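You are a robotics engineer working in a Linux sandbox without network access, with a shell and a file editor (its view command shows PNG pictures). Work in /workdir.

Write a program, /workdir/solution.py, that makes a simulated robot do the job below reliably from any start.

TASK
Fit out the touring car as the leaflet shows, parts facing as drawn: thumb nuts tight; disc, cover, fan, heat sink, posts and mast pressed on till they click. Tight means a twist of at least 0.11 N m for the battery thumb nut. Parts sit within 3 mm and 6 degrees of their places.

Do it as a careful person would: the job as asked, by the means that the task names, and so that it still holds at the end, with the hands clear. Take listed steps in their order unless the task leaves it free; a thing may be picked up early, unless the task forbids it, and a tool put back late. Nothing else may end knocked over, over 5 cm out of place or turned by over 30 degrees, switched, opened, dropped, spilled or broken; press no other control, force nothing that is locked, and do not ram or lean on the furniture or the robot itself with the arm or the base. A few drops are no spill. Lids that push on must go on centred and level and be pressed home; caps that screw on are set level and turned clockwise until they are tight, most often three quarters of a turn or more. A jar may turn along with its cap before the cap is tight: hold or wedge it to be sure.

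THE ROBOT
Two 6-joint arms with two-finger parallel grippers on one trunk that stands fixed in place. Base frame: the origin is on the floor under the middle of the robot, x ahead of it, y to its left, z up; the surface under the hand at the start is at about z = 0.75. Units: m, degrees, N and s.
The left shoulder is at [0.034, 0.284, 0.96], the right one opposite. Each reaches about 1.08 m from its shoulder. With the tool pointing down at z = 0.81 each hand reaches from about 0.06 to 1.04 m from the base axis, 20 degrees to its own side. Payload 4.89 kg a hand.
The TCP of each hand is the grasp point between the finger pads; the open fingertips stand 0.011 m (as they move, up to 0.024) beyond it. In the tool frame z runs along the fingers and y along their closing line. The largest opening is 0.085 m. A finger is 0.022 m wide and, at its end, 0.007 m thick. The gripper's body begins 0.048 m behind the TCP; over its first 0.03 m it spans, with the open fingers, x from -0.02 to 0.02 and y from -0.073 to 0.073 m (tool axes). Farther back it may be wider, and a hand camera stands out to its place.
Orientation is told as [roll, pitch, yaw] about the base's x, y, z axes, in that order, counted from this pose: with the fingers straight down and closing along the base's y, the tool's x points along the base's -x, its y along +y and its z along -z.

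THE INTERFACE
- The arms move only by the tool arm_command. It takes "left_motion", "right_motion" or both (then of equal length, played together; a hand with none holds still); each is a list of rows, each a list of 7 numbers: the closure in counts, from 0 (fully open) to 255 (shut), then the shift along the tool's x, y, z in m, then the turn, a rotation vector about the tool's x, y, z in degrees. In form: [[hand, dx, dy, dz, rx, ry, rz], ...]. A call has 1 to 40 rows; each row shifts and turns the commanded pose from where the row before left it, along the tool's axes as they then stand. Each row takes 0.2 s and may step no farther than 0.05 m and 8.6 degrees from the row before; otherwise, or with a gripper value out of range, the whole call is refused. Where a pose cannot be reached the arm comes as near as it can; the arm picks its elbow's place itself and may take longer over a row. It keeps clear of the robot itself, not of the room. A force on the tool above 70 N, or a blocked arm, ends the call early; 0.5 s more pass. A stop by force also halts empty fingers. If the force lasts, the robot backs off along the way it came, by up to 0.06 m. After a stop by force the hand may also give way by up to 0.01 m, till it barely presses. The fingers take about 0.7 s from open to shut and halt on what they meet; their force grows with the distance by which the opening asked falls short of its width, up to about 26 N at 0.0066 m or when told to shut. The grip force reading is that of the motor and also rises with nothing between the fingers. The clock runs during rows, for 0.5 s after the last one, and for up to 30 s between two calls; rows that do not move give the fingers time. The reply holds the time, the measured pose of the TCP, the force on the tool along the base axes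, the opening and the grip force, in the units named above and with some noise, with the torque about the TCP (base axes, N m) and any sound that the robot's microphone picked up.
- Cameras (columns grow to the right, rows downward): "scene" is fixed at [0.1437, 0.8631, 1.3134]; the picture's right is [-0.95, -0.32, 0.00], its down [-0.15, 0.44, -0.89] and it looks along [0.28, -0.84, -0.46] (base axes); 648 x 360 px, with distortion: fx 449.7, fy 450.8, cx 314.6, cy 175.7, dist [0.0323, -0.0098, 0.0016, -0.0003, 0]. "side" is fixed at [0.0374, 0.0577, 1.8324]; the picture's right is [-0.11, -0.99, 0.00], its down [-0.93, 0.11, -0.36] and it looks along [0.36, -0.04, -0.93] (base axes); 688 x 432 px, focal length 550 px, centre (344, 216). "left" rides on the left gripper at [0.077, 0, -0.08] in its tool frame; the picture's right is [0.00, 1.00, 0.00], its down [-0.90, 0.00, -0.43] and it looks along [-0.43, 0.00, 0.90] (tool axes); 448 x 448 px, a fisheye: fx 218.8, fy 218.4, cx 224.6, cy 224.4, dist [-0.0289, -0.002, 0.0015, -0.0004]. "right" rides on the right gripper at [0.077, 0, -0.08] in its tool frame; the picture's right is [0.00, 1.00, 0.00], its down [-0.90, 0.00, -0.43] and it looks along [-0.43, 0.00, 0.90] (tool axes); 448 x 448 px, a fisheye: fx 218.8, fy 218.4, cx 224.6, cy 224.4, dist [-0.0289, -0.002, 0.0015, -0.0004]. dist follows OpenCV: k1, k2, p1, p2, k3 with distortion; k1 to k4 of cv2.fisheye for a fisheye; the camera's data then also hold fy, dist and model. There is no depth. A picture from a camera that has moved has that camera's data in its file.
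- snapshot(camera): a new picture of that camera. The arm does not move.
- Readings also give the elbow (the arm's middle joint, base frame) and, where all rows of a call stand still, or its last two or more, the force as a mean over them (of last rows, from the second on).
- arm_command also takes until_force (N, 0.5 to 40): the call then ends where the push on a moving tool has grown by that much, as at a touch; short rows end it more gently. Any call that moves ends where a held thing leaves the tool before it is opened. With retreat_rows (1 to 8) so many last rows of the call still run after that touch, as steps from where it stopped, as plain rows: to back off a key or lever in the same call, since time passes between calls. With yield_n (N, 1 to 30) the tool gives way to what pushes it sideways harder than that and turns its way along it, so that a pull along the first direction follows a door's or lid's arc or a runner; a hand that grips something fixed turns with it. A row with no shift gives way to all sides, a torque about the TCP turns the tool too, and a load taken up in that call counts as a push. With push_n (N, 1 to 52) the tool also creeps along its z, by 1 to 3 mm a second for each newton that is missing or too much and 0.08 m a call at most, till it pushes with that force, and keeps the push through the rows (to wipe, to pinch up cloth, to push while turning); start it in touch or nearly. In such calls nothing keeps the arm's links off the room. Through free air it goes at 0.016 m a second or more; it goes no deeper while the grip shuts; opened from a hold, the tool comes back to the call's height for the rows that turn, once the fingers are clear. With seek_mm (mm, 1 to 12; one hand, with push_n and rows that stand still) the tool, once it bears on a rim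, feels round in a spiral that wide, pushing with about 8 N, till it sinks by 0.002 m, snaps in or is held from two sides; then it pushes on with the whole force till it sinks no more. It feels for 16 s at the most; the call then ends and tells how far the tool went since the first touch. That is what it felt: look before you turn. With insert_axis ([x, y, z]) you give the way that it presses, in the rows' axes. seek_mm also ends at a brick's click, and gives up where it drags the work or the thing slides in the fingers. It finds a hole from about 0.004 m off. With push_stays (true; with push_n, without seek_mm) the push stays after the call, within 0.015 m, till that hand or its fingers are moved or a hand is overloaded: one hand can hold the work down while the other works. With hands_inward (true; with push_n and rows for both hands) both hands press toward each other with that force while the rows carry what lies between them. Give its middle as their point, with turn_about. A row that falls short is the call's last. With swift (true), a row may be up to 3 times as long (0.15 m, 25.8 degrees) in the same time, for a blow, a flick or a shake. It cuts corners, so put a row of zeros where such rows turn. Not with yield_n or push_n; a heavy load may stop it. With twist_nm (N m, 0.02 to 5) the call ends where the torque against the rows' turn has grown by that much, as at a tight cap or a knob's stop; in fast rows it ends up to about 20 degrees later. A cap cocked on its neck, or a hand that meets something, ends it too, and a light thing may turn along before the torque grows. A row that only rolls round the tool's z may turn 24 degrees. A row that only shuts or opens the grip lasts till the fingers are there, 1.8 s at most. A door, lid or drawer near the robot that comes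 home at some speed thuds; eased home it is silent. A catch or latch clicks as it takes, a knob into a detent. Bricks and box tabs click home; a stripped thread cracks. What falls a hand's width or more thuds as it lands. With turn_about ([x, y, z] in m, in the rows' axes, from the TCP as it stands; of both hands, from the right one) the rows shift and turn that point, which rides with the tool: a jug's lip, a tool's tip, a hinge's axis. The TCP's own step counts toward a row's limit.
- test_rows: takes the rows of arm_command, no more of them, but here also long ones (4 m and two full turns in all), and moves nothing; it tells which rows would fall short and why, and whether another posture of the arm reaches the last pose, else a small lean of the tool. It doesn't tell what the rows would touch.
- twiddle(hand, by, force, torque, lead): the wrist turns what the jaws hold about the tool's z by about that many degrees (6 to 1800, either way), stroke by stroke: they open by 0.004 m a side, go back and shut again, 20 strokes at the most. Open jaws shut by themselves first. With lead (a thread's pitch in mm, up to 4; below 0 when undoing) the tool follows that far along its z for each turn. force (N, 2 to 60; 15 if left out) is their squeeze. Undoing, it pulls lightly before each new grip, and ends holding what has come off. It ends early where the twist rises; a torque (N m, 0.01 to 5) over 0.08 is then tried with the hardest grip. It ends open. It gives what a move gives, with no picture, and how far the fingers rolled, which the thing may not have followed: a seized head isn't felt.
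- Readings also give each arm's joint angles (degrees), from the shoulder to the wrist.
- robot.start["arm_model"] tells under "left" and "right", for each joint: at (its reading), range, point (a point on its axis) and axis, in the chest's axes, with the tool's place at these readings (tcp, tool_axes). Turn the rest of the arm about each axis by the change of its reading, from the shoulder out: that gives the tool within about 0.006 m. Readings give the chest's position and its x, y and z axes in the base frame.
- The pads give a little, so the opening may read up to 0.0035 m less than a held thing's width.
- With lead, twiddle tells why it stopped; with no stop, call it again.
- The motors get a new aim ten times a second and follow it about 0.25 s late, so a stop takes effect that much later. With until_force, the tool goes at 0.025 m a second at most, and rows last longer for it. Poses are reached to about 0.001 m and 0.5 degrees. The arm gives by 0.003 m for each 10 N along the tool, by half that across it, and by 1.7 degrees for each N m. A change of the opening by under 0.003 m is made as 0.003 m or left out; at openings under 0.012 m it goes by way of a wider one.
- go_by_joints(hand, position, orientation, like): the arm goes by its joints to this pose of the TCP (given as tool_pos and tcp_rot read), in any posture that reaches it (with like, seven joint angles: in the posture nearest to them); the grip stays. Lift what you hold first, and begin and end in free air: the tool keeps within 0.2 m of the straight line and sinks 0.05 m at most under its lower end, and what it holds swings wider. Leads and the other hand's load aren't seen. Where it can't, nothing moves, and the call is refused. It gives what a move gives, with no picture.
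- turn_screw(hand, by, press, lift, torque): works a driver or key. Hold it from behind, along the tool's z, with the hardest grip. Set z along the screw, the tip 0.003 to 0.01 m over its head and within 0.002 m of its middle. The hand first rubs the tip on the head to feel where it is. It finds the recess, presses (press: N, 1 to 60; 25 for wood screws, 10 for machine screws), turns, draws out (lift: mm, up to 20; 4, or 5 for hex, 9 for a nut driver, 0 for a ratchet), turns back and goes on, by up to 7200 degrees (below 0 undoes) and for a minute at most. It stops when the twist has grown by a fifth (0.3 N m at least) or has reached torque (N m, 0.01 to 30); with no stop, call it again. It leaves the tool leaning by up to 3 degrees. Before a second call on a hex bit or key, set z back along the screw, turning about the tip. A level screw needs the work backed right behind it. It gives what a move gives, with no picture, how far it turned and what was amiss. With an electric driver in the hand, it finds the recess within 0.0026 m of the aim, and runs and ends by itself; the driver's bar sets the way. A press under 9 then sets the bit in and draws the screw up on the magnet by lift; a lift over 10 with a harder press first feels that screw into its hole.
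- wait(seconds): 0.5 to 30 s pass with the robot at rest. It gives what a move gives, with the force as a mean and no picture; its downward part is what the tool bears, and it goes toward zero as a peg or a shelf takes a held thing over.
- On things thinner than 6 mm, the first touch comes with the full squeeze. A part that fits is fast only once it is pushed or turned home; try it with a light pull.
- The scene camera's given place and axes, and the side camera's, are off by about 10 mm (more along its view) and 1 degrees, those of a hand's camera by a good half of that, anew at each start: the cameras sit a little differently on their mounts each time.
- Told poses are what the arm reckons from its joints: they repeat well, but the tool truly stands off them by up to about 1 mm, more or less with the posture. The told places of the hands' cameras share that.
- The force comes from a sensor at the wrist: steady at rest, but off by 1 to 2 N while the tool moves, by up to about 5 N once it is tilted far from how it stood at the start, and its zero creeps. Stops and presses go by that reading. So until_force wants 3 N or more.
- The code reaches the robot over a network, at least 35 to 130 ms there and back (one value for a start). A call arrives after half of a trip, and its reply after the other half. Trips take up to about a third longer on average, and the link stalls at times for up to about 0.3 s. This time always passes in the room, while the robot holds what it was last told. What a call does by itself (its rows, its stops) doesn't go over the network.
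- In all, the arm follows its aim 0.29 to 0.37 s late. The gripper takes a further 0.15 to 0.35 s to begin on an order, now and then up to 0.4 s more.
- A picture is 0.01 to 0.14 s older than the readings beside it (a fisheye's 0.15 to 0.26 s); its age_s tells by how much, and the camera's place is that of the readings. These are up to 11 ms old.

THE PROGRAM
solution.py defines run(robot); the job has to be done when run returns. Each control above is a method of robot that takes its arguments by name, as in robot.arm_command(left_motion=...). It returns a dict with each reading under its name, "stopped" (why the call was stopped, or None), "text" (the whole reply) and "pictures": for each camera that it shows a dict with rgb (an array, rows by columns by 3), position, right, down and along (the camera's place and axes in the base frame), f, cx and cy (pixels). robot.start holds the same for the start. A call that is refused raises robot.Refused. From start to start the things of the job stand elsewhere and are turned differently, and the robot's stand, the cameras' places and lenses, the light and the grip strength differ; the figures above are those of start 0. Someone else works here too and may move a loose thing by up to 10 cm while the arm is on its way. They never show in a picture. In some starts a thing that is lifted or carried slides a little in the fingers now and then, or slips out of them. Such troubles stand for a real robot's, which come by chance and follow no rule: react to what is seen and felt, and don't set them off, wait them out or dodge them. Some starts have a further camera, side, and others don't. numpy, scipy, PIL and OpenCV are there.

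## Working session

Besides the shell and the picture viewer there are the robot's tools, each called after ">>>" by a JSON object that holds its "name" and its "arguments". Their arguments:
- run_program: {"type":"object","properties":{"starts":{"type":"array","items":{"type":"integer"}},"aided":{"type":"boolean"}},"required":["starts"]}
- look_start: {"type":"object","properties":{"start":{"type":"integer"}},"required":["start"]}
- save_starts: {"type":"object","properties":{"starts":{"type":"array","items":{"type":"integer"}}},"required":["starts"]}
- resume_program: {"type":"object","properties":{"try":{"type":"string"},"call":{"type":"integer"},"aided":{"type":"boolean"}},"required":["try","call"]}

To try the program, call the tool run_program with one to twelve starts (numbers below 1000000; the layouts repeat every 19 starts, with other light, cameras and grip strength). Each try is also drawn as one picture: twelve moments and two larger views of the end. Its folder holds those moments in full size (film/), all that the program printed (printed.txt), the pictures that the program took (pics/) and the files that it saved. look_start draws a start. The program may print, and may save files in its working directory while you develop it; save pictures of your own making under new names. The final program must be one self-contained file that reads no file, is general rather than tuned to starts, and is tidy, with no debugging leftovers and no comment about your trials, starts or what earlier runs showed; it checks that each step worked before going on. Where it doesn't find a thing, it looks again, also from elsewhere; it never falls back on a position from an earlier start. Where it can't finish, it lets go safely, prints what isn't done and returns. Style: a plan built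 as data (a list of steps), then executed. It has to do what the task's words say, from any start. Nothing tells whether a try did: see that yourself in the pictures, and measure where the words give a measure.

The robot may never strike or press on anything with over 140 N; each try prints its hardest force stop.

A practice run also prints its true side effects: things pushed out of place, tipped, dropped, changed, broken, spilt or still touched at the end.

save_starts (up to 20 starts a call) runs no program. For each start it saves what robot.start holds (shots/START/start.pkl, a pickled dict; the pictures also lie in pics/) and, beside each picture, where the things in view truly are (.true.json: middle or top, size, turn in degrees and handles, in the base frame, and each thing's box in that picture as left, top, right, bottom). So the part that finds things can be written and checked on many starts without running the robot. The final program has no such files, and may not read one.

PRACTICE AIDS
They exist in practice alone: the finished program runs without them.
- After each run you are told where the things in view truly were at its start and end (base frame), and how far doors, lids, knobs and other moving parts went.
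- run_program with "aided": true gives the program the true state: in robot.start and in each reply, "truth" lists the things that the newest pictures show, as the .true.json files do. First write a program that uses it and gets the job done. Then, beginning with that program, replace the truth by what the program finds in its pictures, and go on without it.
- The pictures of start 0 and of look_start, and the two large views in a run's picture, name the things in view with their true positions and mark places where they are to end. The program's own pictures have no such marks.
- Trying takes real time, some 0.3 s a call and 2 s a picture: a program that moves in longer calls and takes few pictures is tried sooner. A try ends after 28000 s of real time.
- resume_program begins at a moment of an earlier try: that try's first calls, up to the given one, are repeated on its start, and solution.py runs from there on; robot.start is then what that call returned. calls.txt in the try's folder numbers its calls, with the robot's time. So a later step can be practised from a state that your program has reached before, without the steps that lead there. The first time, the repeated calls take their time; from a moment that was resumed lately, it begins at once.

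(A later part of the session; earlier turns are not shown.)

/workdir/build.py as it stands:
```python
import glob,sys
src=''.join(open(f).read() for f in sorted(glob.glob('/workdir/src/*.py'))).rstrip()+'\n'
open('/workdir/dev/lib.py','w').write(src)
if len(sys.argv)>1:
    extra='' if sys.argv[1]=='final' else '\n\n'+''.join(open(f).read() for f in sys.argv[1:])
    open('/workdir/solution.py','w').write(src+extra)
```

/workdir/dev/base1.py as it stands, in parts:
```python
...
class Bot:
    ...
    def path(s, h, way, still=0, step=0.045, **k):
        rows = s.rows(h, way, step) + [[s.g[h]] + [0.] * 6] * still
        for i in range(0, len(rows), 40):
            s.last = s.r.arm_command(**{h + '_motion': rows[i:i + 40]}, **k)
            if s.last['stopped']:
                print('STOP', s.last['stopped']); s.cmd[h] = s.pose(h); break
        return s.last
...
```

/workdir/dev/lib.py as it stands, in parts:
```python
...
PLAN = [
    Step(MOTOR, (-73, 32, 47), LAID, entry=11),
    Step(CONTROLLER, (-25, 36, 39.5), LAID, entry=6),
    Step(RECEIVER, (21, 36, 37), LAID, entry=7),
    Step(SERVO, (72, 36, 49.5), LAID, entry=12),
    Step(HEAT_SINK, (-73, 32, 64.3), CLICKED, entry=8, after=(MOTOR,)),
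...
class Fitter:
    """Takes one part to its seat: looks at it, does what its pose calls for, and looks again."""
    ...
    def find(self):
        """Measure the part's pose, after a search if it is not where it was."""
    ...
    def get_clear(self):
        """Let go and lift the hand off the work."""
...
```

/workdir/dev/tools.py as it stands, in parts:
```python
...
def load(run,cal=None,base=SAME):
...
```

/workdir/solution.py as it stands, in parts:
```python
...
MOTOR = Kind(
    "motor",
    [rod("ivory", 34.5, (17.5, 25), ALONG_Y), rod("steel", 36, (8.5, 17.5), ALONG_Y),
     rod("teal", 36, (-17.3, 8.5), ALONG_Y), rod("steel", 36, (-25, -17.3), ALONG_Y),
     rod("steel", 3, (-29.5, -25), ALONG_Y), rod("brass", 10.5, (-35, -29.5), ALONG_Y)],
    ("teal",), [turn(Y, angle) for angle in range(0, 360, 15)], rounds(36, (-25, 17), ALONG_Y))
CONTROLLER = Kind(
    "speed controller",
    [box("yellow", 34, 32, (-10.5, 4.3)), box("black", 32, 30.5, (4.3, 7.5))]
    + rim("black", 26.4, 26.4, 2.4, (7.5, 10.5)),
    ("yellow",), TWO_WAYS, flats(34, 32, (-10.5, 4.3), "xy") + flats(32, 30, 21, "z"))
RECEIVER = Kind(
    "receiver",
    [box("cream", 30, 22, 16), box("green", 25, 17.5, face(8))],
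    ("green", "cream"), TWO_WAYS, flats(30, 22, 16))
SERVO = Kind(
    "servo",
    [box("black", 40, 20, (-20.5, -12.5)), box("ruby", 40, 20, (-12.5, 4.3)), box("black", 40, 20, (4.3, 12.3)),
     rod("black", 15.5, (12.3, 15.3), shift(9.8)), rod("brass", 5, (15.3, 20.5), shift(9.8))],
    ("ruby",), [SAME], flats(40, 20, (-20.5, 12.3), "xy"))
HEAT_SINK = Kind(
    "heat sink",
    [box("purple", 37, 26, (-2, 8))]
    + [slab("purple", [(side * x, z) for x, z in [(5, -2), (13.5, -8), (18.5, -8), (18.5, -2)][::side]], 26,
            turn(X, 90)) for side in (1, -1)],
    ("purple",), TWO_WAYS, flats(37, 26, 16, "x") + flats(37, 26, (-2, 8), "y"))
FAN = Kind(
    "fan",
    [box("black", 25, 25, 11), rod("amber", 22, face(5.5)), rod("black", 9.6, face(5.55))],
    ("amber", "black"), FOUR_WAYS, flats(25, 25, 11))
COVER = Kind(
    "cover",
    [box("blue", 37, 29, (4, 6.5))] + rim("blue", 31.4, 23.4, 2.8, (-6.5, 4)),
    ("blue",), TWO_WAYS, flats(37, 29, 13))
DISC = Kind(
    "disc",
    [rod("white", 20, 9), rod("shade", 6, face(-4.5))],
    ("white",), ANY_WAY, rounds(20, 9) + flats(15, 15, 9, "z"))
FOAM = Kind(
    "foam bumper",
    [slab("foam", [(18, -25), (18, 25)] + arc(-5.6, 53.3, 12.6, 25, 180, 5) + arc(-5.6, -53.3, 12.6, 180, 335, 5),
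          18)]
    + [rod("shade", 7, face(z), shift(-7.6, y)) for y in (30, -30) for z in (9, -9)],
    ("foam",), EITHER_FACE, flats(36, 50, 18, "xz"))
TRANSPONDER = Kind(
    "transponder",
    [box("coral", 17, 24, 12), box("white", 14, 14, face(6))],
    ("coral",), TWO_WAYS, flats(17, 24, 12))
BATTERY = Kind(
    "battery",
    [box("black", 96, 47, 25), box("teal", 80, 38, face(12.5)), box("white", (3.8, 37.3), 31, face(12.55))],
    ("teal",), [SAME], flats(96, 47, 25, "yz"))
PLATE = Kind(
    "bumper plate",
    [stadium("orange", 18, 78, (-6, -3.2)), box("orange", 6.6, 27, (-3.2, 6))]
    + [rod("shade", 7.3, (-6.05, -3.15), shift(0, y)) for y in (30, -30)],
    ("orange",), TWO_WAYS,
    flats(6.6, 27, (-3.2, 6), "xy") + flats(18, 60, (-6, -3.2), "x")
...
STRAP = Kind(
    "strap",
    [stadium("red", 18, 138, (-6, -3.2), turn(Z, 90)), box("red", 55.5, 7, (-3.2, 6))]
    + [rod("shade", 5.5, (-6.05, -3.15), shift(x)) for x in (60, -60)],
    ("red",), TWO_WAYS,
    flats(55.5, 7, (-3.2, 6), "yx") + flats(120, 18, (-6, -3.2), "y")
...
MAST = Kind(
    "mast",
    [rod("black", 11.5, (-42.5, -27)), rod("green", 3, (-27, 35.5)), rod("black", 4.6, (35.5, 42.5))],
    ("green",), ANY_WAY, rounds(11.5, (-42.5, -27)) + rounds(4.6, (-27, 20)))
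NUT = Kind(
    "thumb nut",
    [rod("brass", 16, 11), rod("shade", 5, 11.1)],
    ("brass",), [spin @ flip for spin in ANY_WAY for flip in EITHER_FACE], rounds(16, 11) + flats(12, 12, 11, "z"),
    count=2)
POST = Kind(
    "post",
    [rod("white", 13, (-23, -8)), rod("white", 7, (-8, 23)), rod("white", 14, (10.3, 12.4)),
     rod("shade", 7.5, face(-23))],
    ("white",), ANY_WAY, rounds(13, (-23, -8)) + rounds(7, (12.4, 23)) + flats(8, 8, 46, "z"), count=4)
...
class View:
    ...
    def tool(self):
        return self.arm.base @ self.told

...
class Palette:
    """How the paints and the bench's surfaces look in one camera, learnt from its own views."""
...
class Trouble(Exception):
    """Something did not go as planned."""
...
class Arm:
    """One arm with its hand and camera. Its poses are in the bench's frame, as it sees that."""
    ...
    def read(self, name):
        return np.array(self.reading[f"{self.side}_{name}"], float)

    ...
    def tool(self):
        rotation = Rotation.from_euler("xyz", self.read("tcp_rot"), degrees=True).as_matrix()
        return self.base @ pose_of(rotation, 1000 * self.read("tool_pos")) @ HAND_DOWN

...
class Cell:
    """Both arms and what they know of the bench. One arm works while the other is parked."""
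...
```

```bash
cd /workdir && df -h . | tail -1; free -m | head -2; ls runs; ls runs/013_start*/ | head -30; ls runs/013_start*/pics | head -8; head -20 runs/013_start*/calls.txt | cut -c1-160 | head -24; cat dev/tools.py | head -90; cat py all2
```

```text
/dev/vda        252G  3.2G   78G   4% /
               total        used        free      shared  buff/cache   available
Mem:            3984         322        3257          13         630        3662
002_start5
003_start0
004_start0
005_start0
006_start0
006_start11
007_start0
008_start0
008_start1
008_start12
008_start14
008_start16
008_start17
008_start18
008_start2
008_start3
008_start5
008_start7
008_start9
010_start1
010_start12
010_start14
010_start16
010_start17
010_start18
010_start3
010_start5
010_start7
010_start9
011_start0
012_start0
013_start2
013_start7
runs/013_start2/:
calls.txt
film
film.png
log.txt
pics
printed.txt
solution.py
views.pkl

runs/013_start7/:
calls.txt
film
film.png
log.txt
pics
printed.txt
solution.py
views.pkl
runs/013_start2/pics:
000_left.json
000_left.png
000_right.json
000_right.png
000_scene.json
000_scene.png
000_side.json
==> runs/013_start2/calls.txt <==
1 5.6 s arm_command
2 10.8 s arm_command
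3 10.9 s snapshot
4 16.4 s arm_command
5 16.5 s snapshot
6 19.2 s arm_command
7 19.3 s snapshot
8 25.4 s arm_command
9 28.7 s arm_command
10 29.8 s arm_command
11 30.9 s arm_command
12 32.0 s arm_command
13 34.9 s arm_command
14 36.8 s arm_command
15 38.5 s arm_command
16 39.8 s arm_command
17 39.9 s snapshot
18 44.6 s arm_command
19 47.1 s arm_command
20 47.1 s snapshot

==> runs/013_start7/calls.txt <==
1 5.8 s arm_command
import sys,os; sys.path.insert(0,'/workdir/dev')
os.environ['OPENBLAS_NUM_THREADS']='1'
from lib import *
import pickle, time
KINDS = (MOTOR, CONTROLLER, RECEIVER, SERVO, HEAT_SINK, FAN, COVER, DISC, FOAM, TRANSPONDER, BATTERY, PLATE, STRAP, MAST, NUT, POST)
np.set_printoptions(suppress=True,linewidth=170,precision=2)
class FakeArm:
    def __init__(s,side,base=SAME,mount=CAMERA_MOUNT): s.side,s.base,s.mount=side,base,mount
    def read(s,n): return np.array(s.reading[f'{s.side}_{n}'],float)
    @property
    def opening(s): return 1000*float(s.read('width'))
def load(run,cal=None,base=SAME):
    L=pickle.load(open(f'/workdir/runs/{run}/log.pkl','rb')); out=[]
    C=pickle.load(open(f'/workdir/runs/{cal}/calib.pkl','rb')) if cal else dict(left=np.zeros(6),right=np.zeros(6))
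    A={h:FakeArm(h,base,CAMERA_MOUNT@shift(*(1000*C[h][:3]))@turn(np.degrees(C[h][3:]))) for h in ('left','right')}
    for l in L:
        h=list(l['pictures'])[0]; A[h].reading=l
        v=View(l['pictures'][h],A[h]); v.side=h
        v.tag=l['tag']; out.append(v)
    return out
T0=shift(543.2,25,766)@turn(Z,89.94)
def nearest(V,c,k):
    c=np.array(c,float); s=[]
    for v in V:
        uv=v.project(c); ok=length(uv-224)<190 and (uv[1]<250 or (uv[1]<320 and abs(uv[0]-224)<40 and v.opening>80))
        s.append(length(c-v.eye) if ok else 9e9)
    return [V[i] for i in np.argsort(s)[:k] if s[i]<9e9]
def gam(i,g=0.75): return (255*(i/255.)**g).astype(np.uint8)
def overlay(v,items,c,size,n=300,screens=(),dots=True):
    c=np.array(c,float); uv=v.project(c); half=max(8,int(size/2/length(c-v.eye)*219)); k=n/(2*half)
    o=np.round(uv)-half
    M=np.array([[k,0,-k*o[0]],[0,k,-k*o[1]]]); im=gam(cv2.warpAffine(v.rgb[:,:,::-1].copy(),M,(n,n),flags=cv2.INTER_CUBIC))
    for solid,pose in items:
        ct=Contour(v,solid,pose,screens)
        m,w=ct.match(np.zeros(len(ct.pixels)),0.8)
        for p,ww,sh in zip(ct.pixels,w,ct.share):
            q=(p-o)*k
            if dots: cv2.circle(im,(int(q[0]*8),int(q[1]*8)),7,(0,255,0) if ww>0.35*sh else (0,0,255),-1,cv2.LINE_AA,3)
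    return im
def sheet(rows,f):
    w=max(len(r) for r in rows)
    cv2.imwrite(f,np.vstack([np.hstack(list(r)+[r[0]*0]*(w-len(r))) for r in rows]))
def fit_params(make,params,insts,free=None,spreads=(3,2,1.2,0.8,0.8),sd=3.0,doubt=(10,10,10,30,30,30),per_view=0.0,screens=lambda v:(),step=1.0):
    """insts: list of [pose, views]; fits poses and shared dims"""
    names=list(free if free is not None else params); p0=dict(params); P=dict(params)
    for sp in spreads:
        S=Solid(make(**P),step); D=[]
        base=np.vstack([np.array([[*a,*b] for a,b,_,_ in pr.edges()]) for pr in S.prisms])
        for nme in names:
            S2=make(**{**P,nme:P[nme]+0.01}); D.append((np.vstack([np.array([[*a,*b] for a,b,_,_ in pr.edges()]) for pr in S2])-base)/0.01)
        D=np.array(D).reshape(len(names),len(base),6); nv=sum(len(vs) for _,vs in insts) if per_view else 0
        n=len(names)+6*len(insts)+2*nv; cs=[];Js=[];iv=0
        ab=base[:,3:]-base[:,:3]; ll=(ab*ab).sum(1)+1e-9
        for i,(pose,vs) in enumerate(insts):
            for v in vs:
                c=Contour(v,S,pose,screens(v),2*sp+1); J=np.zeros((len(c.pixels),n))
                J[:,len(names)+6*i:len(names)+6*i+6]=twist_jacobian(c,pose)
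                if len(c.pixels):
                    t=np.clip((c.local@ab.T-(base[:,:3]*ab).sum(1))/ll,0,1)
                    d2=(c.local**2).sum(1)[:,None]-2*(c.local@base[:,:3].T+t*(c.local@ab.T))+(base[:,:3]**2).sum(1)+2*t*(base[:,:3]*ab).sum(1)+t*t*ll
                    e=d2.argmin(1); tt=t[np.arange(len(e)),e][:,None]
                    dP=D[:,e,:3]*(1-tt)+D[:,e,3:]*tt
                    J[:,:len(names)]=(dP*(c.pull@pose[:3,:3])).sum(2).T
                    if per_view: J[:,n-2*nv+2*iv:n-2*nv+2*iv+2]=c.normal
                iv+=1; cs.append(c);Js.append(J)
        st=np.diag(1/np.square(np.r_[[sd]*len(names),list(doubt)*len(insts),[per_view]*2*nv]))
        pull=np.zeros(n); pull[:len(names)]=[(p0[k]-P[k])/sd**2 for k in names]
        ch,M=solve_steps(cs,Js,st,pull,sp*np.array([1,.8,.7,.7]))
        for j,k in enumerate(names): P[k]+=ch[j]
        for i,I in enumerate(insts): I[0]=twisted(I[0],ch[len(names)+6*i:len(names)+6*i+6])
    s=np.sqrt(np.diag(np.linalg.inv(M)))
    print(' '.join(f'{k}={P[k]:.2f}'+('?' if s[j]>0.25 else '') for j,k in enumerate(names)))
    return P,Solid(make(**P),step)
def show_pose(T): return f'{T[:3,3]} rot {Rotation.from_matrix(T[:3,:3]).as_euler("xyz",degrees=True)}'
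def note(*a): pass
def load_views(run,name='views.pkl'):
    D=pickle.load(open(f'/workdir/runs/{run}/{name}','rb')); A={h:FakeArm(h,*x) for h,x in D['arms'].items()}; V=[]
    for d in D['views']:
        v=View.__new__(View); v.__dict__.update(d); v.arm=A[d['side']]; V.append(v)
    D['A']=A
    return V,D
NAMES={'car servo':SERVO,'car receiver':RECEIVER,'car speed controller':CONTROLLER,'car motor':MOTOR,'race battery':BATTERY,'battery strap':STRAP,'foam bumper':FOAM,'bumper plate':PLATE,'lap transponder':TRANSPONDER,'servo disc':DISC,'receiver cover':COVER,'cooling fan':FAN,'motor heat sink':HEAT_SINK,'battery thumb nut':NUT,'body shell post':POST}
RUNS=[0,1,2,5,7,9,12,14,16,17,18,3]
def truths(T,base): return [(NAMES[t['name']],base@shift(*(1000*np.array(t['centre'])))@turn(Z,t['yaw']),t['tilt']) for t in T if t['name'] in NAMES]
#!/bin/bash
cd /workdir; python3 build.py; OPENBLAS_NUM_THREADS=1 PYTHONPATH=$PYTHONPATH:/workdir/dev:/workdir/tmp exec python3 "$@"
#!/bin/bash
# all2 script "args a" "args b" common...
s=$1; a=$2; b=$3; shift 3
./py $s $a "$@" > tmp/a.txt 2>&1 & sleep 1; ./py $s $b "$@" > tmp/b.txt 2>&1; wait; cat tmp/a.txt tmp/b.txt
```

```bash
cd /workdir && cat > dev/x_dev.py <<'EOF'
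import pickle, time, traceback, os, glob, re, fcntl
KINDS = (MOTOR, CONTROLLER, RECEIVER, SERVO, HEAT_SINK, FAN, COVER, DISC, FOAM, TRANSPONDER, BATTERY, PLATE, STRAP, MAST, NUT, POST)
np.set_printoptions(suppress=True,linewidth=170,precision=1)
def show_pose(T): return f'{T[:3,3]} {Rotation.from_matrix(T[:3,:3]).as_euler("xyz",degrees=True).round()}'
LOG=open('log.txt','w'); DEV=dict(calls=0,t=0,keep=0,cell=None,skip=0,step=0,cpu=time.process_time())
os.makedirs('keep',exist_ok=True)
def note(*a): print(f"{DEV['calls']} {DEV['t']:.0f}",*a,file=LOG,flush=True)
class Halt(BaseException): pass
def DEBUG(arm,arguments):
    r=arm.reading; DEV['calls']+=1; DEV['t']=r['t']
    o={k:v for k,v in arguments.items() if 'motion' not in k and k not in('insert_axis','hand')}
    if r['stopped'] or r.get('heard') or 'push_n' in o:
        s=str(r['stopped'] or '')
        s=re.sub(r"stopped in row \d+ \(\w+ hand\): ","",s).replace('; the commanded pose is now the measured one','')
        s=re.sub(r"the force on the tool changed by as much as was asked.*","TOUCH",s)
        note(f"      > {' '.join(f'{k}={v}' for k,v in o.items())} z={arm.tool[2,3]:.1f} F={arm.read('contact_force').round()} w={arm.opening:.1f} {s[:140]} {r.get('heard') or ''}")
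    if os.path.exists('/workdir/tmp/stop'): raise Halt()
_picture=Arm.picture
def picture(self):
    DEV['calls']+=1
    return _picture(self)
Arm.picture=picture
def pack(views): return [{**{k:x for k,x in v.__dict__.items() if k in('told','opening','focal','centre','bend')},'png':cv2.imencode('.png',v.rgb)[1],'side':v.arm.side} for v in views]
def state(c): return dict(arms={a.side:(a.base,a.mount) for a in c.arms},leaflet=c.scene.leaflet,parts=[(KINDS.index(p.kind),p.pose) for p in c.scene.parts],sighted=[a.side for a in c.sighted],parked=[a.side for a in c.parked],counts={a.side:a.counts for a in c.arms},readings={a.side:{k:v for k,v in a.reading.items() if k.startswith(a.side)} for a in c.arms})
def KEEP(tag,part,views):
    c=DEV['cell']; DEV['keep']+=1
    pickle.dump(dict(state(c),views=pack(views),kind=part and KINDS.index(part.kind),pose=part and part.pose,index=c.scene.parts.index(part) if part in c.scene.parts else None),open(f"keep/{DEV['calls']:04d}_{tag}.pkl",'wb'))
_find_parts=find_parts
def find_parts(scene,views,*a):
    if not a: KEEP('survey',None,views)
    with open('/tmp/find.lock%d'%(os.getpid()%3),'w') as f:
        fcntl.flock(f,fcntl.LOCK_EX); _find_parts(scene,views,*a)
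_bearings=Cell.get_bearings
def get_bearings(c):
    DEV['cell']=c; st=c.robot.start
    if st['t']>0:
        for f in sorted(glob.glob('/workdir/runs/*/keep/step*.pkl'),reverse=True):
            D=pickle.load(open(f,'rb'))
            if abs(D['t']-st['t'])<1.5 and all(np.abs(np.subtract(D['readings'][s][s+'_tool_pos'],st[s+'_tool_pos'])).max()<0.002 for s in('left','right')): break
        else: note('no checkpoint'); raise Halt()
        note('resumed',f); P=pickle.load(open(os.path.dirname(f)+'/pal.pkl','rb'))
        for a in c.arms:
            a.base,a.mount=D['arms'][a.side]; a.counts=D['counts'][a.side]
            if P[a.side]: a.palette=Palette.__new__(Palette); a.palette.__dict__.update(P[a.side])
        c.sighted=[a for a in c.arms if a.side in D['sighted']]; c.parked={a for a in c.arms if a.side in D['parked']}
        c.scene.leaflet=D['leaflet']; DEV['skip']=D['step']; DEV['calls']=D['calls']
        for p,(k,T) in zip(c.scene.parts,D['parts']): p.pose=T
    else: _bearings(c)
    pickle.dump({a.side:a.palette and a.palette.__dict__ for a in c.arms},open('keep/pal.pkl','wb'))
Cell.get_bearings=get_bearings
_fit=Fitter.fit
def fit(self):
    i=PLAN.index(self.step)
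    if i<DEV['skip']: return
    pickle.dump(dict(state(self.cell),step=i,t=DEV['t'] or self.cell.robot.start['t'],calls=DEV['calls']),open(f"keep/step{i:02d}.pkl",'wb'))
    try: _fit(self)
    except Trouble: note('  GAVE UP'); raise
    except Exception:
        note('  EXCEPTION',traceback.format_exc()[-900:]); self.get_clear(); raise Trouble('exception')
Fitter.fit=fit
_run=run
def run(robot):
    try: _run(robot)
    except Halt: note('halted')
    except Exception: note('EXCEPTION',traceback.format_exc()[-1200:])
    note('end cpu',round(time.process_time()-DEV['cpu']))
EOF
python3 build.py dev/x_dev.py && python3 -c "
import ast;ast.parse(open('solution.py').read())" && rm -f tmp/stop
```

```text
(no output)
```

>>> {"name": "run_program", "arguments": {"starts": [0,1,2,5,7,14,16,18]}}

```text
start 0: the program ran to its end; ended at 7761 s after 3336 calls; force stops 0; side effects: none; picture: runs/014_start0/film.png
truly, at the start (base frame, m): car servo middle [0.689, 0.243, 0.77], turned -32.0 degrees; car receiver middle [0.327, 0.227, 0.767], turned -120.0 degrees; car speed controller middle [0.476, 0.236, 0.776], turned 165.0 degrees; car motor middle [0.356, -0.333, 0.784], turned 85.0 degrees; race battery middle [0.308, -0.175, 0.77], turned 81.0 degrees; battery strap middle [0.383, -0.1, 0.772], turned -90.0 degrees; foam bumper middle [0.644, 0.064, 0.775], turned 176.0 degrees; bumper plate middle [0.37, 0.078, 0.772], turned 65.0 degrees; lap transponder middle [0.386, -0.204, 0.772], turned 82.0 degrees; servo disc middle [0.495, 0.366, 0.77], turned -45.0 degrees; receiver cover middle [0.64, 0.322, 0.772], turned 32.0 degrees; cooling fan middle [0.634, 0.21, 0.771], turned 129.0 degrees; motor heat sink middle [0.68, -0.313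, 0.758], turned 4.0 degrees; battery thumb nut middle [0.428, -0.17, 0.771], turned -119.0 degrees; battery thumb nut middle [0.558, -0.216, 0.771], turned -80.0 degrees; body shell post middle [0.449, 0.379, 0.773], turned -12.0 degrees
truly, at the end (base frame, m): car servo middle [0.508, 0.076, 0.817], turned -90.0 degrees; car receiver middle [0.509, 0.025, 0.805], turned 90.0 degrees; car speed controller middle [0.508, -0.02, 0.808], turned 90.0 degrees; car motor middle [0.517, -0.066, 0.816], turned 79.0 degrees; race battery middle [0.577, 0.005, 0.811], turned -90.0 degrees; battery strap middle [0.573, 0.016, 0.837], turned -90.0 degrees; foam bumper middle [0.54, 0.252, 0.775], turned 90.0 degrees; bumper plate middle [0.37, 0.078, 0.772], turned 65.0 degrees; lap transponder middle [0.581, 0.089, 0.804], turned 90.0 degrees; servo disc middle [0.468, 0.117, 0.776], turned 11.0 degrees; receiver cover middle [0.609, 0.365, 0.772], turned 30.0 degrees; cooling fan middle [0.378, 0.224, 0.771], turned 180.0 degrees; motor heat sink middle [0.507, -0.081, 0.827], turned 91.0 degrees; battery thumb nut middle [0.428, -0.17, 0.771], turned -119.0 degrees; battery thumb nut middle [0.558, -0.216, 0.771], turned -80.0 degrees; body shell post middle [0.449, 0.379, 0.773], turned -12.0 degrees
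e out
disc: it is nowhere to be seen
disc: it is nowhere to be seen
disc: the fingers did not close on it
disc: it is nowhere to be seen
disc: it cannot be made out
foam bumper: the fingers met something on their way to it
transponder: it slid in the fingers
transponder: it did not go in
transponder: it did not go in
transponder: it did not go in
transponder: it did not go in
transponder: it did not go in
transponder: it did not go in
transponder: it did not go in
battery: it did not go in
battery: it did not go in
strap: it did not go in
strap: it did not go in
strap: it did not go in
strap: it did not go in
strap: there is no free way
strap: it did not go in
strap: it did not go in
strap: it did not go in
mast: the right arm did not arrive: it fell short
mast: the fingers met something on their way to it
mast: the left arm did not arrive: it fell short
mast: the left arm did not arrive: it fell short
mast: the left arm did not arrive: it fell short
mast: the left arm did not arrive: it fell short
mast: the left arm did not arrive: it fell short
mast: the left arm did not arrive: it fell short
post: it did not go in
post: there is no free way
post: there is no free way
post: there is no free way
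post: it did not go in
post: it did not go in
post: the right arm did not arrive: it fell short
post: the right arm did not arrive: it fell short
post: the right arm did not arrive: it fell short
post: the right arm did not arrive: it fell short
post: the right arm did not arrive: it fell short
post: the right arm did not arrive: it fell short
post: it did not go in
post: there is no free way
post: there is no free way
post: no grip clears its surroundings
not done: the heat sink at x = -73, y = 32 mm on the car
not done: the fan at x = -25, y = 36 mm on the car
not done: the cover at x = 21, y = 36 mm on the car
not done: the disc at x = 81.8, y = 36 mm on the car
not done: the foam bumper at x = 191.6, y = 0 mm on the car
not done: the transponder at x = 85, y = -36 mm on the car
not done: the bumper plate at x = 184, y = 0 mm on the car
not done: the strap at x = 0, y = -33 mm on the car
not done: the thumb nut at x = 60, y = -33 mm on the car
not done: the thumb nut at x = -60, y = -33 mm on the car
not done: the mast at x = -87, y = -49 mm on the car
not done: the post at x = 184, y = 30 mm on the car
not done: the post at x = 184, y = -30 mm on the car
not done: the post at x = -150, y = 28 mm on the car
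not done: the post at x = -150, y = -28 mm on the car

start 1: the program ran to its end; ended at 2112 s after 787 calls; force stops 0; side effects: none; picture: runs/014_start1/film.png
truly, at the start (base frame, m): car servo middle [0.495, 0.229, 0.786], turned -103.0 degrees; car receiver middle [0.713, 0.211, 0.766], turned 14.0 degrees; car speed controller middle [0.719, 0.283, 0.76], turned -102.0 degrees; car motor middle [0.556, -0.407, 0.768], turned 104.0 degrees; race battery middle [0.552, -0.197, 0.778], turned 28.0 degrees; battery strap middle [0.433, -0.1, 0.772], turned -90.0 degrees; foam bumper middle [0.425, 0.175, 0.775], turned 0.0 degrees; bumper plate middle [0.495, -0.004, 0.772], turned 13.0 degrees; lap transponder middle [0.493, -0.286, 0.772], turned 101.0 degrees; servo disc middle [0.58, 0.234, 0.77], turned 103.0 degrees; receiver cover middle [0.614, 0.304, 0.772], turned 66.0 degrees; cooling fan middle [0.72, 0.333, 0.762], turned 90.0 degrees; motor heat sink middle [0.657, -0.378, 0.767], turned -124.0 degrees; battery thumb nut middle [0.468, -0.17, 0.771], turned 103.0 degrees; battery thumb nut middle [0.348, -0.009, 0.755], turned -8.0 degrees; body shell post middle [0.49, 0.358, 0.773], turned -11.0 degrees
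truly, at the end (base frame, m): car servo middle [0.557, 0.097, 0.815], turned -90.0 degrees; car receiver middle [0.556, 0.046, 0.803], turned 90.0 degrees; car speed controller middle [0.557, -0.001, 0.805], turned -90.0 degrees; car motor middle [0.566, -0.048, 0.813], turned -90.0 degrees; race battery middle [0.625, 0.024, 0.807], turned -90.0 degrees; battery strap middle [0.626, 0.024, 0.826], turned -90.0 degrees; foam bumper middle [0.592, 0.216, 0.804], turned -90.0 degrees; bumper plate middle [0.593, 0.209, 0.819], turned -90.0 degrees; lap transponder middle [0.629, 0.109, 0.801], turned 89.0 degrees; servo disc middle [0.557, 0.107, 0.836], turned 88.0 degrees; receiver cover middle [0.557, 0.046, 0.809], turned 90.0 degrees; cooling fan middle [0.557, -0.001, 0.819], turned 90.0 degrees; motor heat sink middle [0.561, -0.048, 0.83], turned -91.0 degrees; battery thumb nut middle [0.626, -0.035, 0.829], turned 113.0 degrees; battery thumb nut middle [0.626, 0.085, 0.829], turned -2.0 degrees; body shell post middle [0.623, 0.209, 0.839], turned 83.0 degrees
heat sink: there is no free way
heat sink: there is no free way
heat sink: the right arm did not arrive: it fell short
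heat sink: the fingers did not close on it
heat sink: the left arm did not arrive: it fell short
fan: the left arm did not arrive: it fell short
disc: the left arm did not arrive: it fell short
mast: the right arm did not arrive: stopped in row 5 (right hand): the held thing left the tool; the commanded pose is now the measured one
post: the left arm did not arrive: it fell short
post: the left arm did not arrive: it fell short
post: the left arm did not arrive: it fell short
all parts are fitted

start 2: the program ran to its end; ended at 2397 s after 949 calls; force stops 0; side effects: none; picture: runs/014_start2/film.png
truly, at the start (base frame, m): car servo middle [0.586, 0.272, 0.786], turned 155.0 degrees; car receiver middle [0.582, 0.344, 0.774], turned -139.0 degrees; car speed controller middle [0.802, 0.313, 0.76], turned -15.0 degrees; car motor middle [0.811, -0.204, 0.768], turned 63.0 degrees; race battery middle [0.606, -0.315, 0.778], turned -91.0 degrees; battery strap middle [0.467, -0.154, 0.772], turned -89.0 degrees; foam bumper middle [0.453, 0.18, 0.775], turned -154.0 degrees; bumper plate middle [0.471, -0.013, 0.772], turned -17.0 degrees; lap transponder middle [0.503, -0.297, 0.772], turned 31.0 degrees; servo disc middle [0.749, 0.358, 0.77], turned 178.0 degrees; receiver cover middle [0.732, 0.284, 0.772], turned 110.0 degrees; cooling fan middle [0.541, 0.217, 0.771], turned -102.0 degrees; motor heat sink middle [0.749, -0.174, 0.774], turned 93.0 degrees; battery thumb nut middle [0.516, -0.178, 0.771], turned -15.0 degrees; battery thumb nut middle [0.422, -0.167, 0.755], turned 173.0 degrees; body shell post middle [0.533, 0.313, 0.773], turned -82.0 degrees
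truly, at the end (base frame, m): car servo middle [0.607, 0.096, 0.815], turned -90.0 degrees; car receiver middle [0.608, 0.046, 0.803], turned -90.0 degrees; car speed controller middle [0.608, -0.001, 0.805], turned -90.0 degrees; car motor middle [0.617, -0.049, 0.813], turned -90.0 degrees; race battery middle [0.676, 0.025, 0.807], turned -90.0 degrees; battery strap middle [0.677, 0.025, 0.826], turned -90.0 degrees; foam bumper middle [0.632, 0.251, 0.775], turned 83.0 degrees; bumper plate middle [0.471, -0.013, 0.772], turned -17.0 degrees; lap transponder middle [0.679, 0.11, 0.801], turned 90.0 degrees; servo disc middle [0.607, 0.106, 0.836], turned 138.0 degrees; receiver cover middle [0.607, 0.046, 0.809], turned 90.0 degrees; cooling fan middle [0.608, -0.001, 0.819], turned -90.0 degrees; motor heat sink middle [0.612, -0.048, 0.83], turned 90.0 degrees; battery thumb nut middle [0.676, 0.085, 0.829], turned -38.0 degrees; battery thumb nut middle [0.677, -0.035, 0.829], turned -165.0 degrees; body shell post middle [0.534, 0.313, 0.773], turned -82.0 degrees
heat sink: the right arm did not arrive: it fell short
fan: the left arm did not arrive: it fell short
disc: the left arm did not arrive: it fell short
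mast: the right arm did not arrive: it fell short
post: the left arm did not arrive: it fell short
post: the left arm did not arrive: it fell short
post: the right arm did not arrive: it fell short
post: the right arm did not arrive: it fell short
not done: the foam bumper at x = 191.6, y = 0 mm on the car
not done: the bumper plate at x = 184, y = 0 mm on the car
not done: the post at x = 184, y = 30 mm on the car
not done: the post at x = 184, y = -30 mm on the car

start 5: the program ran to its end; ended at 3098 s after 1158 calls; force stops 0; side effects: none; picture: runs/014_start5/film.png
truly, at the start (base frame, m): car servo middle [0.448, 0.279, 0.76], turned -128.0 degrees; car receiver middle [0.626, 0.186, 0.774], turned -26.0 degrees; car speed controller middle [0.591, -0.028, 0.776], turned 148.0 degrees; car motor middle [0.833, -0.315, 0.774], turned -89.0 degrees; race battery middle [0.678, -0.413, 0.778], turned 4.0 degrees; battery strap middle [0.503, -0.182, 0.772], turned -4.0 degrees; foam bumper middle [0.498, 0.125, 0.775], turned -23.0 degrees; bumper plate middle [0.467, 0.014, 0.766], turned -65.0 degrees; lap transponder middle [0.469, -0.311, 0.756], turned 116.0 degrees; servo disc middle [0.839, 0.244, 0.754], turned 44.0 degrees; receiver cover middle [0.744, 0.277, 0.772], turned -172.0 degrees; cooling fan middle [0.633, 0.272, 0.771], turned 21.0 degrees; motor heat sink middle [0.793, -0.235, 0.774], turned -84.0 degrees; battery thumb nut middle [0.635, -0.29, 0.771], turned -135.0 degrees; battery thumb nut middle [0.481, -0.379, 0.755], turned 98.0 degrees; body shell post middle [0.57, 0.24, 0.789], turned -90.0 degrees
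truly, at the end (base frame, m): car servo middle [0.651, 0.073, 0.815], turned -91.0 degrees; car receiver middle [0.651, 0.022, 0.803], turned -91.0 degrees; car speed controller middle [0.65, -0.024, 0.805], turned 89.0 degrees; car motor middle [0.658, -0.072, 0.813], turned -91.0 degrees; race battery middle [0.719, 0.0, 0.807], turned -91.0 degrees; battery strap middle [0.719, 0.0, 0.826], turned 89.0 degrees; foam bumper middle [0.676, 0.225, 0.775], turned 93.0 degrees; bumper plate middle [0.459, 0.032, 0.765], turned -47.0 degrees; lap transponder middle [0.723, 0.085, 0.801], turned 89.0 degrees; servo disc middle [0.651, 0.083, 0.836], turned 59.0 degrees; receiver cover middle [0.65, 0.022, 0.809], turned 90.0 degrees; cooling fan middle [0.65, -0.024, 0.819], turned 0.0 degrees; motor heat sink middle [0.653, -0.072, 0.83], turned 89.0 degrees; battery thumb nut middle [0.72, 0.06, 0.829], turned -94.0 degrees; battery thumb nut middle [0.718, -0.06, 0.829], turned 116.0 degrees; body shell post middle [0.666, -0.172, 0.789], turned -50.0 degrees
servo: the left arm did not arrive: it fell short
heat sink: the right arm did not arrive: it fell short
heat sink: the right arm did not arrive: it fell short
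heat sink: the right arm did not arrive: it fell short
heat sink: the right arm did not arrive: it fell short
heat sink: the right arm did not arrive: it fell short
fan: the left arm did not arrive: it fell short
cover: the left arm did not arrive: it fell short
post: the left arm did not arrive: it fell short
post: the right arm did not arrive: it fell short
post: the right arm did not arrive: it fell short
post: no grip clears its surroundings
post: the fingers did not close on it
post: there is no free way
post: no grip clears its surroundings
post: no grip clears its surroundings
post: no grip clears its surroundings
post: no grip clears its surroundings
post: no grip clears its surroundings
post: no grip clears its surroundings
post: no grip clears its surroundings
post: no grip clears its surroundings
post: no grip clears its surroundings
post: no grip clears its surroundings
not done: the foam bumper at x = 191.6, y = 0 mm on the car
not done: the bumper plate at x = 184, y = 0 mm on the car
not done: the post at x = 184, y = 30 mm on the car
not done: the post at x = 184, y = -30 mm on the car
not done: the post at x = -150, y = 28 mm on the car
not done: the post at x = -150, y = -28 mm on the car

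start 7: the program ran to its end; ended at 3349 s after 1158 calls; force stops 0; side effects: none; picture: runs/014_start7/film.png
truly, at the start (base frame, m): car servo middle [0.829, 0.224, 0.77], turned 127.0 degrees; car receiver middle [0.646, 0.277, 0.774], turned 6.0 degrees; car speed controller middle [0.596, -0.101, 0.776], turned -107.0 degrees; car motor middle [0.733, -0.24, 0.784], turned 84.0 degrees; race battery middle [0.498, -0.386, 0.778], turned -113.0 degrees; battery strap middle [0.66, -0.399, 0.772], turned -114.0 degrees; foam bumper middle [0.462, 0.085, 0.759], turned -10.0 degrees; bumper plate middle [0.533, -0.01, 0.772], turned 0.0 degrees; lap transponder middle [0.799, -0.442, 0.762], turned -167.0 degrees; servo disc middle [0.814, 0.12, 0.754], turned 39.0 degrees; receiver cover middle [0.822, 0.304, 0.764], turned -27.0 degrees; cooling fan middle [0.736, 0.242, 0.771], turned -97.0 degrees; motor heat sink middle [0.859, -0.311, 0.758], turned 117.0 degrees; battery thumb nut middle [0.598, -0.263, 0.771], turned -176.0 degrees; battery thumb nut middle [0.522, -0.301, 0.771], turned 35.0 degrees; body shell post middle [0.595, 0.203, 0.773], turned -104.0 degrees
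truly, at the end (base frame, m): car servo middle [0.61, -0.165, 0.818], turned 3.0 degrees; car receiver middle [0.66, -0.162, 0.806], turned 3.0 degrees; car speed controller middle [0.706, -0.159, 0.808], turned 3.0 degrees; car motor middle [0.754, -0.147, 0.816], turned 3.0 degrees; race battery middle [0.677, -0.092, 0.81], turned 3.0 degrees; battery strap middle [0.677, -0.091, 0.829], turned 3.0 degrees; foam bumper middle [0.488, -0.136, 0.807], turned 3.0 degrees; bumper plate middle [0.496, -0.135, 0.822], turned -177.0 degrees; lap transponder middle [0.592, -0.094, 0.804], turned 3.0 degrees; servo disc middle [0.6, -0.165, 0.839], turned -178.0 degrees; receiver cover middle [0.661, -0.162, 0.812], turned 3.0 degrees; cooling fan middle [0.706, -0.159, 0.822], turned 3.0 degrees; motor heat sink middle [0.754, -0.152, 0.833], turned 3.0 degrees; battery thumb nut middle [0.618, -0.095, 0.832], turned -42.0 degrees; battery thumb nut middle [0.737, -0.088, 0.832], turned 105.0 degrees; body shell post middle [0.663, 0.158, 0.815], turned 172.0 degrees
fan: the left arm did not arrive: it fell short
fan: the left arm did not arrive: it fell short
cover: the left arm did not arrive: it fell short
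foam bumper: there is no free way
mast: the right arm did not arrive: it fell short
mast: the fingers did not close on it
mast: the pose is out of reach
mast: the left arm did not arrive: it fell short
mast: the left arm did not arrive: it fell short
mast: the left arm did not arrive: it fell short
mast: it did not go in
mast: it did not go in
post: no grip clears its surroundings
post: no grip clears its surroundings
post: no grip clears its surroundings
post: no grip clears its surroundings
post: no grip clears its surroundings
post: no grip clears its surroundings
post: no grip clears its surroundings
post: no grip clears its surroundings
post: there is no free way
post: there is no free way
post: there is no free way
post: there is no free way
post: no grip clears its surroundings
post: no grip clears its surroundings
post: no grip clears its surroundings
post: no grip clears its surroundings
post: no grip clears its surroundings
post: no grip clears its surroundings
post: no grip clears its surroundings
post: no grip clears its surroundings
post: no grip clears its surroundings
post: no grip clears its surroundings
post: no grip clears its surroundings
post: no grip clears its surroundings
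post: no grip clears its surroundings
post: no grip clears its surroundings
post: no grip clears its surroundings
post: no grip clears its surroundings
post: no grip clears its surroundings
post: no grip clears its surroundings
post: no grip clears its surroundings
post: no grip clears its surroundings
not done: the mast at x = -87, y = -49 mm on the car
not done: the post at x = 184, y = 30 mm on the car
not done: the post at x = 184, y = -30 mm on the car
not done: the post at x = -150, y = 28 mm on the car
not done: the post at x = -150, y = -28 mm on the car

start 14: the program ran to its end; ended at 2522 s after 1002 calls; force stops 0; side effects: none; picture: runs/014_start14/film.png
truly, at the start (base frame, m): car servo middle [0.549, 0.301, 0.786], turned -156.0 degrees; car receiver middle [0.622, 0.01, 0.774], turned -90.0 degrees; car speed controller middle [0.316, 0.317, 0.76], turned -145.0 degrees; car motor middle [0.717, -0.335, 0.768], turned 119.0 degrees; race battery middle [0.347, -0.401, 0.778], turned 132.0 degrees; battery strap middle [0.351, -0.215, 0.772], turned -139.0 degrees; foam bumper middle [0.329, 0.083, 0.769], turned 5.0 degrees; bumper plate middle [0.346, -0.042, 0.772], turned 139.0 degrees; lap transponder middle [0.528, -0.44, 0.756], turned 111.0 degrees; servo disc middle [0.674, 0.053, 0.754], turned 84.0 degrees; receiver cover middle [0.444, 0.159, 0.772], turned -35.0 degrees; cooling fan middle [0.681, 0.294, 0.755], turned 172.0 degrees; motor heat sink middle [0.468, -0.471, 0.758], turned -54.0 degrees; battery thumb nut middle [0.45, -0.231, 0.771], turned 54.0 degrees; battery thumb nut middle [0.579, -0.452, 0.755], turned -46.0 degrees; body shell post middle [0.42, 0.24, 0.789], turned -90.0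 degrees
truly, at the end (base frame, m): car servo middle [0.506, 0.046, 0.815], turned -90.0 degrees; car receiver middle [0.507, -0.005, 0.803], turned -90.0 degrees; car speed controller middle [0.507, -0.051, 0.805], turned 90.0 degrees; car motor middle [0.515, -0.099, 0.813], turned -90.0 degrees; race battery middle [0.575, -0.026, 0.807], turned -90.0 degrees; battery strap middle [0.575, -0.027, 0.826], turned -90.0 degrees; foam bumper middle [0.328, 0.083, 0.769], turned 3.0 degrees; bumper plate middle [0.345, -0.043, 0.772], turned 139.0 degrees; lap transponder middle [0.578, 0.059, 0.801], turned 90.0 degrees; servo disc middle [0.506, 0.056, 0.836], turned 88.0 degrees; receiver cover middle [0.506, -0.005, 0.809], turned -90.0 degrees; cooling fan middle [0.507, -0.051, 0.819], turned 90.0 degrees; motor heat sink middle [0.51, -0.099, 0.83], turned -90.0 degrees; battery thumb nut middle [0.575, 0.034, 0.829], turned 84.0 degrees; battery thumb nut middle [0.575, -0.086, 0.829], turned -2.0 degrees; body shell post middle [0.514, -0.176, 0.865], turned -160.0 degrees
heat sink: the right arm did not arrive: it fell short
heat sink: the right arm did not arrive: it fell short
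fan: the left arm did not arrive: it fell short
cover: the fingers did not close on it
cover: the left arm did not arrive: it fell short
foam bumper: the left arm did not arrive: it fell short
foam bumper: the left arm did not arrive: it fell short
foam bumper: the left arm did not arrive: it fell short
foam bumper: the left arm did not arrive: it fell short
foam bumper: the left arm did not arrive: it fell short
foam bumper: the left arm did not arrive: it fell short
foam bumper: the left arm did not arrive: it fell short
foam bumper: the left arm did not arrive: it fell short
post: the left arm did not arrive: it fell short
post: the right arm did not arrive: it fell short
post: the right arm did not arrive: it fell short
post: the left arm did not arrive: it fell short
post: the left arm did not arrive: it fell short
post: the right arm did not arrive: stopped in row 23 (right hand): the held thing left the tool; the commanded pose is now the measured one
post: the fingers met something on their way to it
post: the right arm did not arrive: it fell short
not done: the foam bumper at x = 191.6, y = 0 mm on the car
not done: the bumper plate at x = 184, y = 0 mm on the car
not done: the post at x = 184, y = 30 mm on the car
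not done: the post at x = 184, y = -30 mm on the car

start 16: the program ran to its end; ended at 5014 s after 1807 calls; force stops 0; side effects: none; picture: runs/014_start16/film.png
truly, at the start (base frame, m): car servo middle [0.737, 0.4, 0.786], turned -139.0 degrees; car receiver middle [0.769, 0.292, 0.758], turned -160.0 degrees; car speed controller middle [0.407, 0.079, 0.766], turned -107.0 degrees; car motor middle [0.805, -0.224, 0.768], turned -1.0 degrees; race battery middle [0.6, -0.373, 0.771], turned 113.0 degrees; battery strap middle [0.486, -0.071, 0.772], turned 56.0 degrees; foam bumper middle [0.513, 0.21, 0.775], turned -56.0 degrees; bumper plate middle [0.763, -0.043, 0.756], turned 179.0 degrees; lap transponder middle [0.662, -0.129, 0.772], turned 14.0 degrees; servo disc middle [0.796, 0.355, 0.754], turned -7.0 degrees; receiver cover middle [0.722, 0.238, 0.772], turned 177.0 degrees; cooling fan middle [0.73, 0.125, 0.771], turned 170.0 degrees; motor heat sink middle [0.468, -0.24, 0.774], turned 89.0 degrees; battery thumb nut middle [0.582, -0.09, 0.771], turned 1.0 degrees; battery thumb nut middle [0.716, -0.362, 0.755], turned -31.0 degrees; body shell post middle [0.522, 0.359, 0.774], turned 66.0 degrees
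truly, at the end (base frame, m): car servo middle [0.612, 0.14, 0.818], turned -92.0 degrees; car receiver middle [0.61, 0.09, 0.806], turned -92.0 degrees; car speed controller middle [0.608, 0.044, 0.808], turned 88.0 degrees; car motor middle [0.615, -0.004, 0.816], turned -92.0 degrees; race battery middle [0.677, 0.066, 0.81], turned -92.0 degrees; battery strap middle [0.677, 0.066, 0.829], turned 88.0 degrees; foam bumper middle [0.652, 0.259, 0.807], turned -92.0 degrees; bumper plate middle [0.652, 0.251, 0.822], turned 88.0 degrees; lap transponder middle [0.684, 0.15, 0.804], turned 88.0 degrees; servo disc middle [0.612, 0.15, 0.839], turned -38.0 degrees; receiver cover middle [0.723, 0.237, 0.772], turned 177.0 degrees; cooling fan middle [0.608, 0.044, 0.822], turned 88.0 degrees; motor heat sink middle [0.61, -0.004, 0.833], turned 88.0 degrees; battery thumb nut middle [0.68, 0.126, 0.832], turned -32.0 degrees; battery thumb nut middle [0.675, 0.006, 0.832], turned -53.0 degrees; body shell post middle [0.521, 0.36, 0.773], turned -15.0 degrees
speed controller: there is no free way
heat sink: it did not go in
heat sink: the right arm did not arrive: it fell short
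heat sink: the right arm did not arrive: it fell short
fan: the left arm did not arrive: it fell short
cover: no grip clears its surroundings
cover: no grip clears its surroundings
cover: no grip clears its surroundings
cover: no grip clears its surroundings
cover: no grip clears its surroundings
cover: no grip clears its surroundings
cover: no grip clears its surroundings
cover: no grip clears its surroundings
disc: the left arm did not arrive: it fell short
transponder: it slid in the fingers
mast: the right arm did not arrive: it fell short
mast: the fingers did not close on it
mast: the left arm did not arrive: stopped in row 10 (left hand): the held thing left the tool; the commanded pose is now the measured one
mast: the left arm did not arrive: it fell short
mast: it did not come free
post: no grip clears its surroundings
post: no grip clears its surroundings
post: no grip clears its surroundings
post: no grip clears its surroundings
post: no grip clears its surroundings
post: no grip clears its surroundings
post: no grip clears its surroundings
post: no grip clears its surroundings
post: no grip clears its surroundings
post: no grip clears its surroundings
post: no grip clears its surroundings
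post: no grip clears its surroundings
post: no grip clears its surroundings
post: no grip clears its surroundings
post: no grip clears its surroundings
post: no grip clears its surroundings
post: the fingers met something on their way to it
post: there is no free way
post: the right arm did not arrive: it fell short
post: it did not go in
post: it did not go in
post: it did not go in
post: it did not go in
post: it did not go in
post: it did not go in
post: the right arm did not arrive: it fell short
post: the fingers did not close on it
post: it cannot be made out
post: no grip clears its surroundings
post: no grip clears its surroundings
post: no grip clears its surroundings
post: no grip clears its surroundings
not done: the cover at x = 21, y = 36 mm on the car
not done: the mast at x = -87, y = -49 mm on the car
not done: the post at x = 184, y = 30 mm on the car
not done: the post at x = 184, y = -30 mm on the car
not done: the post at x = -150, y = 28 mm on the car
not done: the post at x = -150, y = -28 mm on the car

start 18: the program ran to its end; ended at 2237 s after 845 calls; force stops 0; side effects: none; picture: runs/014_start18/film.png
truly, at the start (base frame, m): car servo middle [0.734, 0.004, 0.76], turned 65.0 degrees; car receiver middle [0.59, 0.286, 0.774], turned -94.0 degrees; car speed controller middle [0.44, 0.103, 0.776], turned 159.0 degrees; car motor middle [0.588, -0.17, 0.784], turned 147.0 degrees; race battery middle [0.395, -0.168, 0.778], turned 169.0 degrees; battery strap middle [0.397, -0.052, 0.772], turned -107.0 degrees; foam bumper middle [0.364, 0.226, 0.759], turned -6.0 degrees; bumper plate middle [0.367, 0.096, 0.756], turned -160.0 degrees; lap transponder middle [0.685, -0.354, 0.756], turned -38.0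 degrees; servo disc middle [0.705, 0.414, 0.76], turned 92.0 degrees; receiver cover middle [0.457, 0.263, 0.772], turned -68.0 degrees; cooling fan middle [0.43, 0.188, 0.771], turned -170.0 degrees; motor heat sink middle [0.614, -0.258, 0.774], turned 24.0 degrees; battery thumb nut middle [0.474, -0.146, 0.771], turned -46.0 degrees; battery thumb nut middle [0.713, -0.171, 0.755], turned 7.0 degrees; body shell post middle [0.47, 0.34, 0.789], turned -90.0 degrees
truly, at the end (base frame, m): car servo middle [0.557, 0.147, 0.815], turned -90.0 degrees; car receiver middle [0.556, 0.096, 0.803], turned -90.0 degrees; car speed controller middle [0.557, 0.05, 0.805], turned 90.0 degrees; car motor middle [0.566, 0.002, 0.813], turned -90.0 degrees; race battery middle [0.626, 0.075, 0.807], turned -90.0 degrees; battery strap middle [0.626, 0.075, 0.826], turned -90.0 degrees; foam bumper middle [0.593, 0.267, 0.804], turned -90.0 degrees; bumper plate middle [0.592, 0.259, 0.819], turned -90.0 degrees; lap transponder middle [0.629, 0.16, 0.801], turned -90.0 degrees; servo disc middle [0.557, 0.157, 0.836], turned -171.0 degrees; receiver cover middle [0.557, 0.096, 0.809], turned -90.0 degrees; cooling fan middle [0.557, 0.05, 0.819], turned -180.0 degrees; motor heat sink middle [0.561, 0.002, 0.83], turned 90.0 degrees; battery thumb nut middle [0.626, 0.135, 0.829], turned -71.0 degrees; battery thumb nut middle [0.626, 0.015, 0.829], turned -6.0 degrees; body shell post middle [0.563, 0.259, 0.839], turned -100.0 degrees
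heat sink: the right arm did not arrive: it fell short
fan: the left arm did not arrive: it fell short
disc: the left arm did not arrive: it fell short
mast: the right arm did not arrive: it fell short
mast: the fingers did not close on it
post: the left arm did not arrive: it fell short
post: the left arm did not arrive: it fell short
post: the left arm did not arrive: it fell short
post: the left arm did not arrive: it fell short
post: the left arm did not arrive: it fell short
all parts are fitted
```

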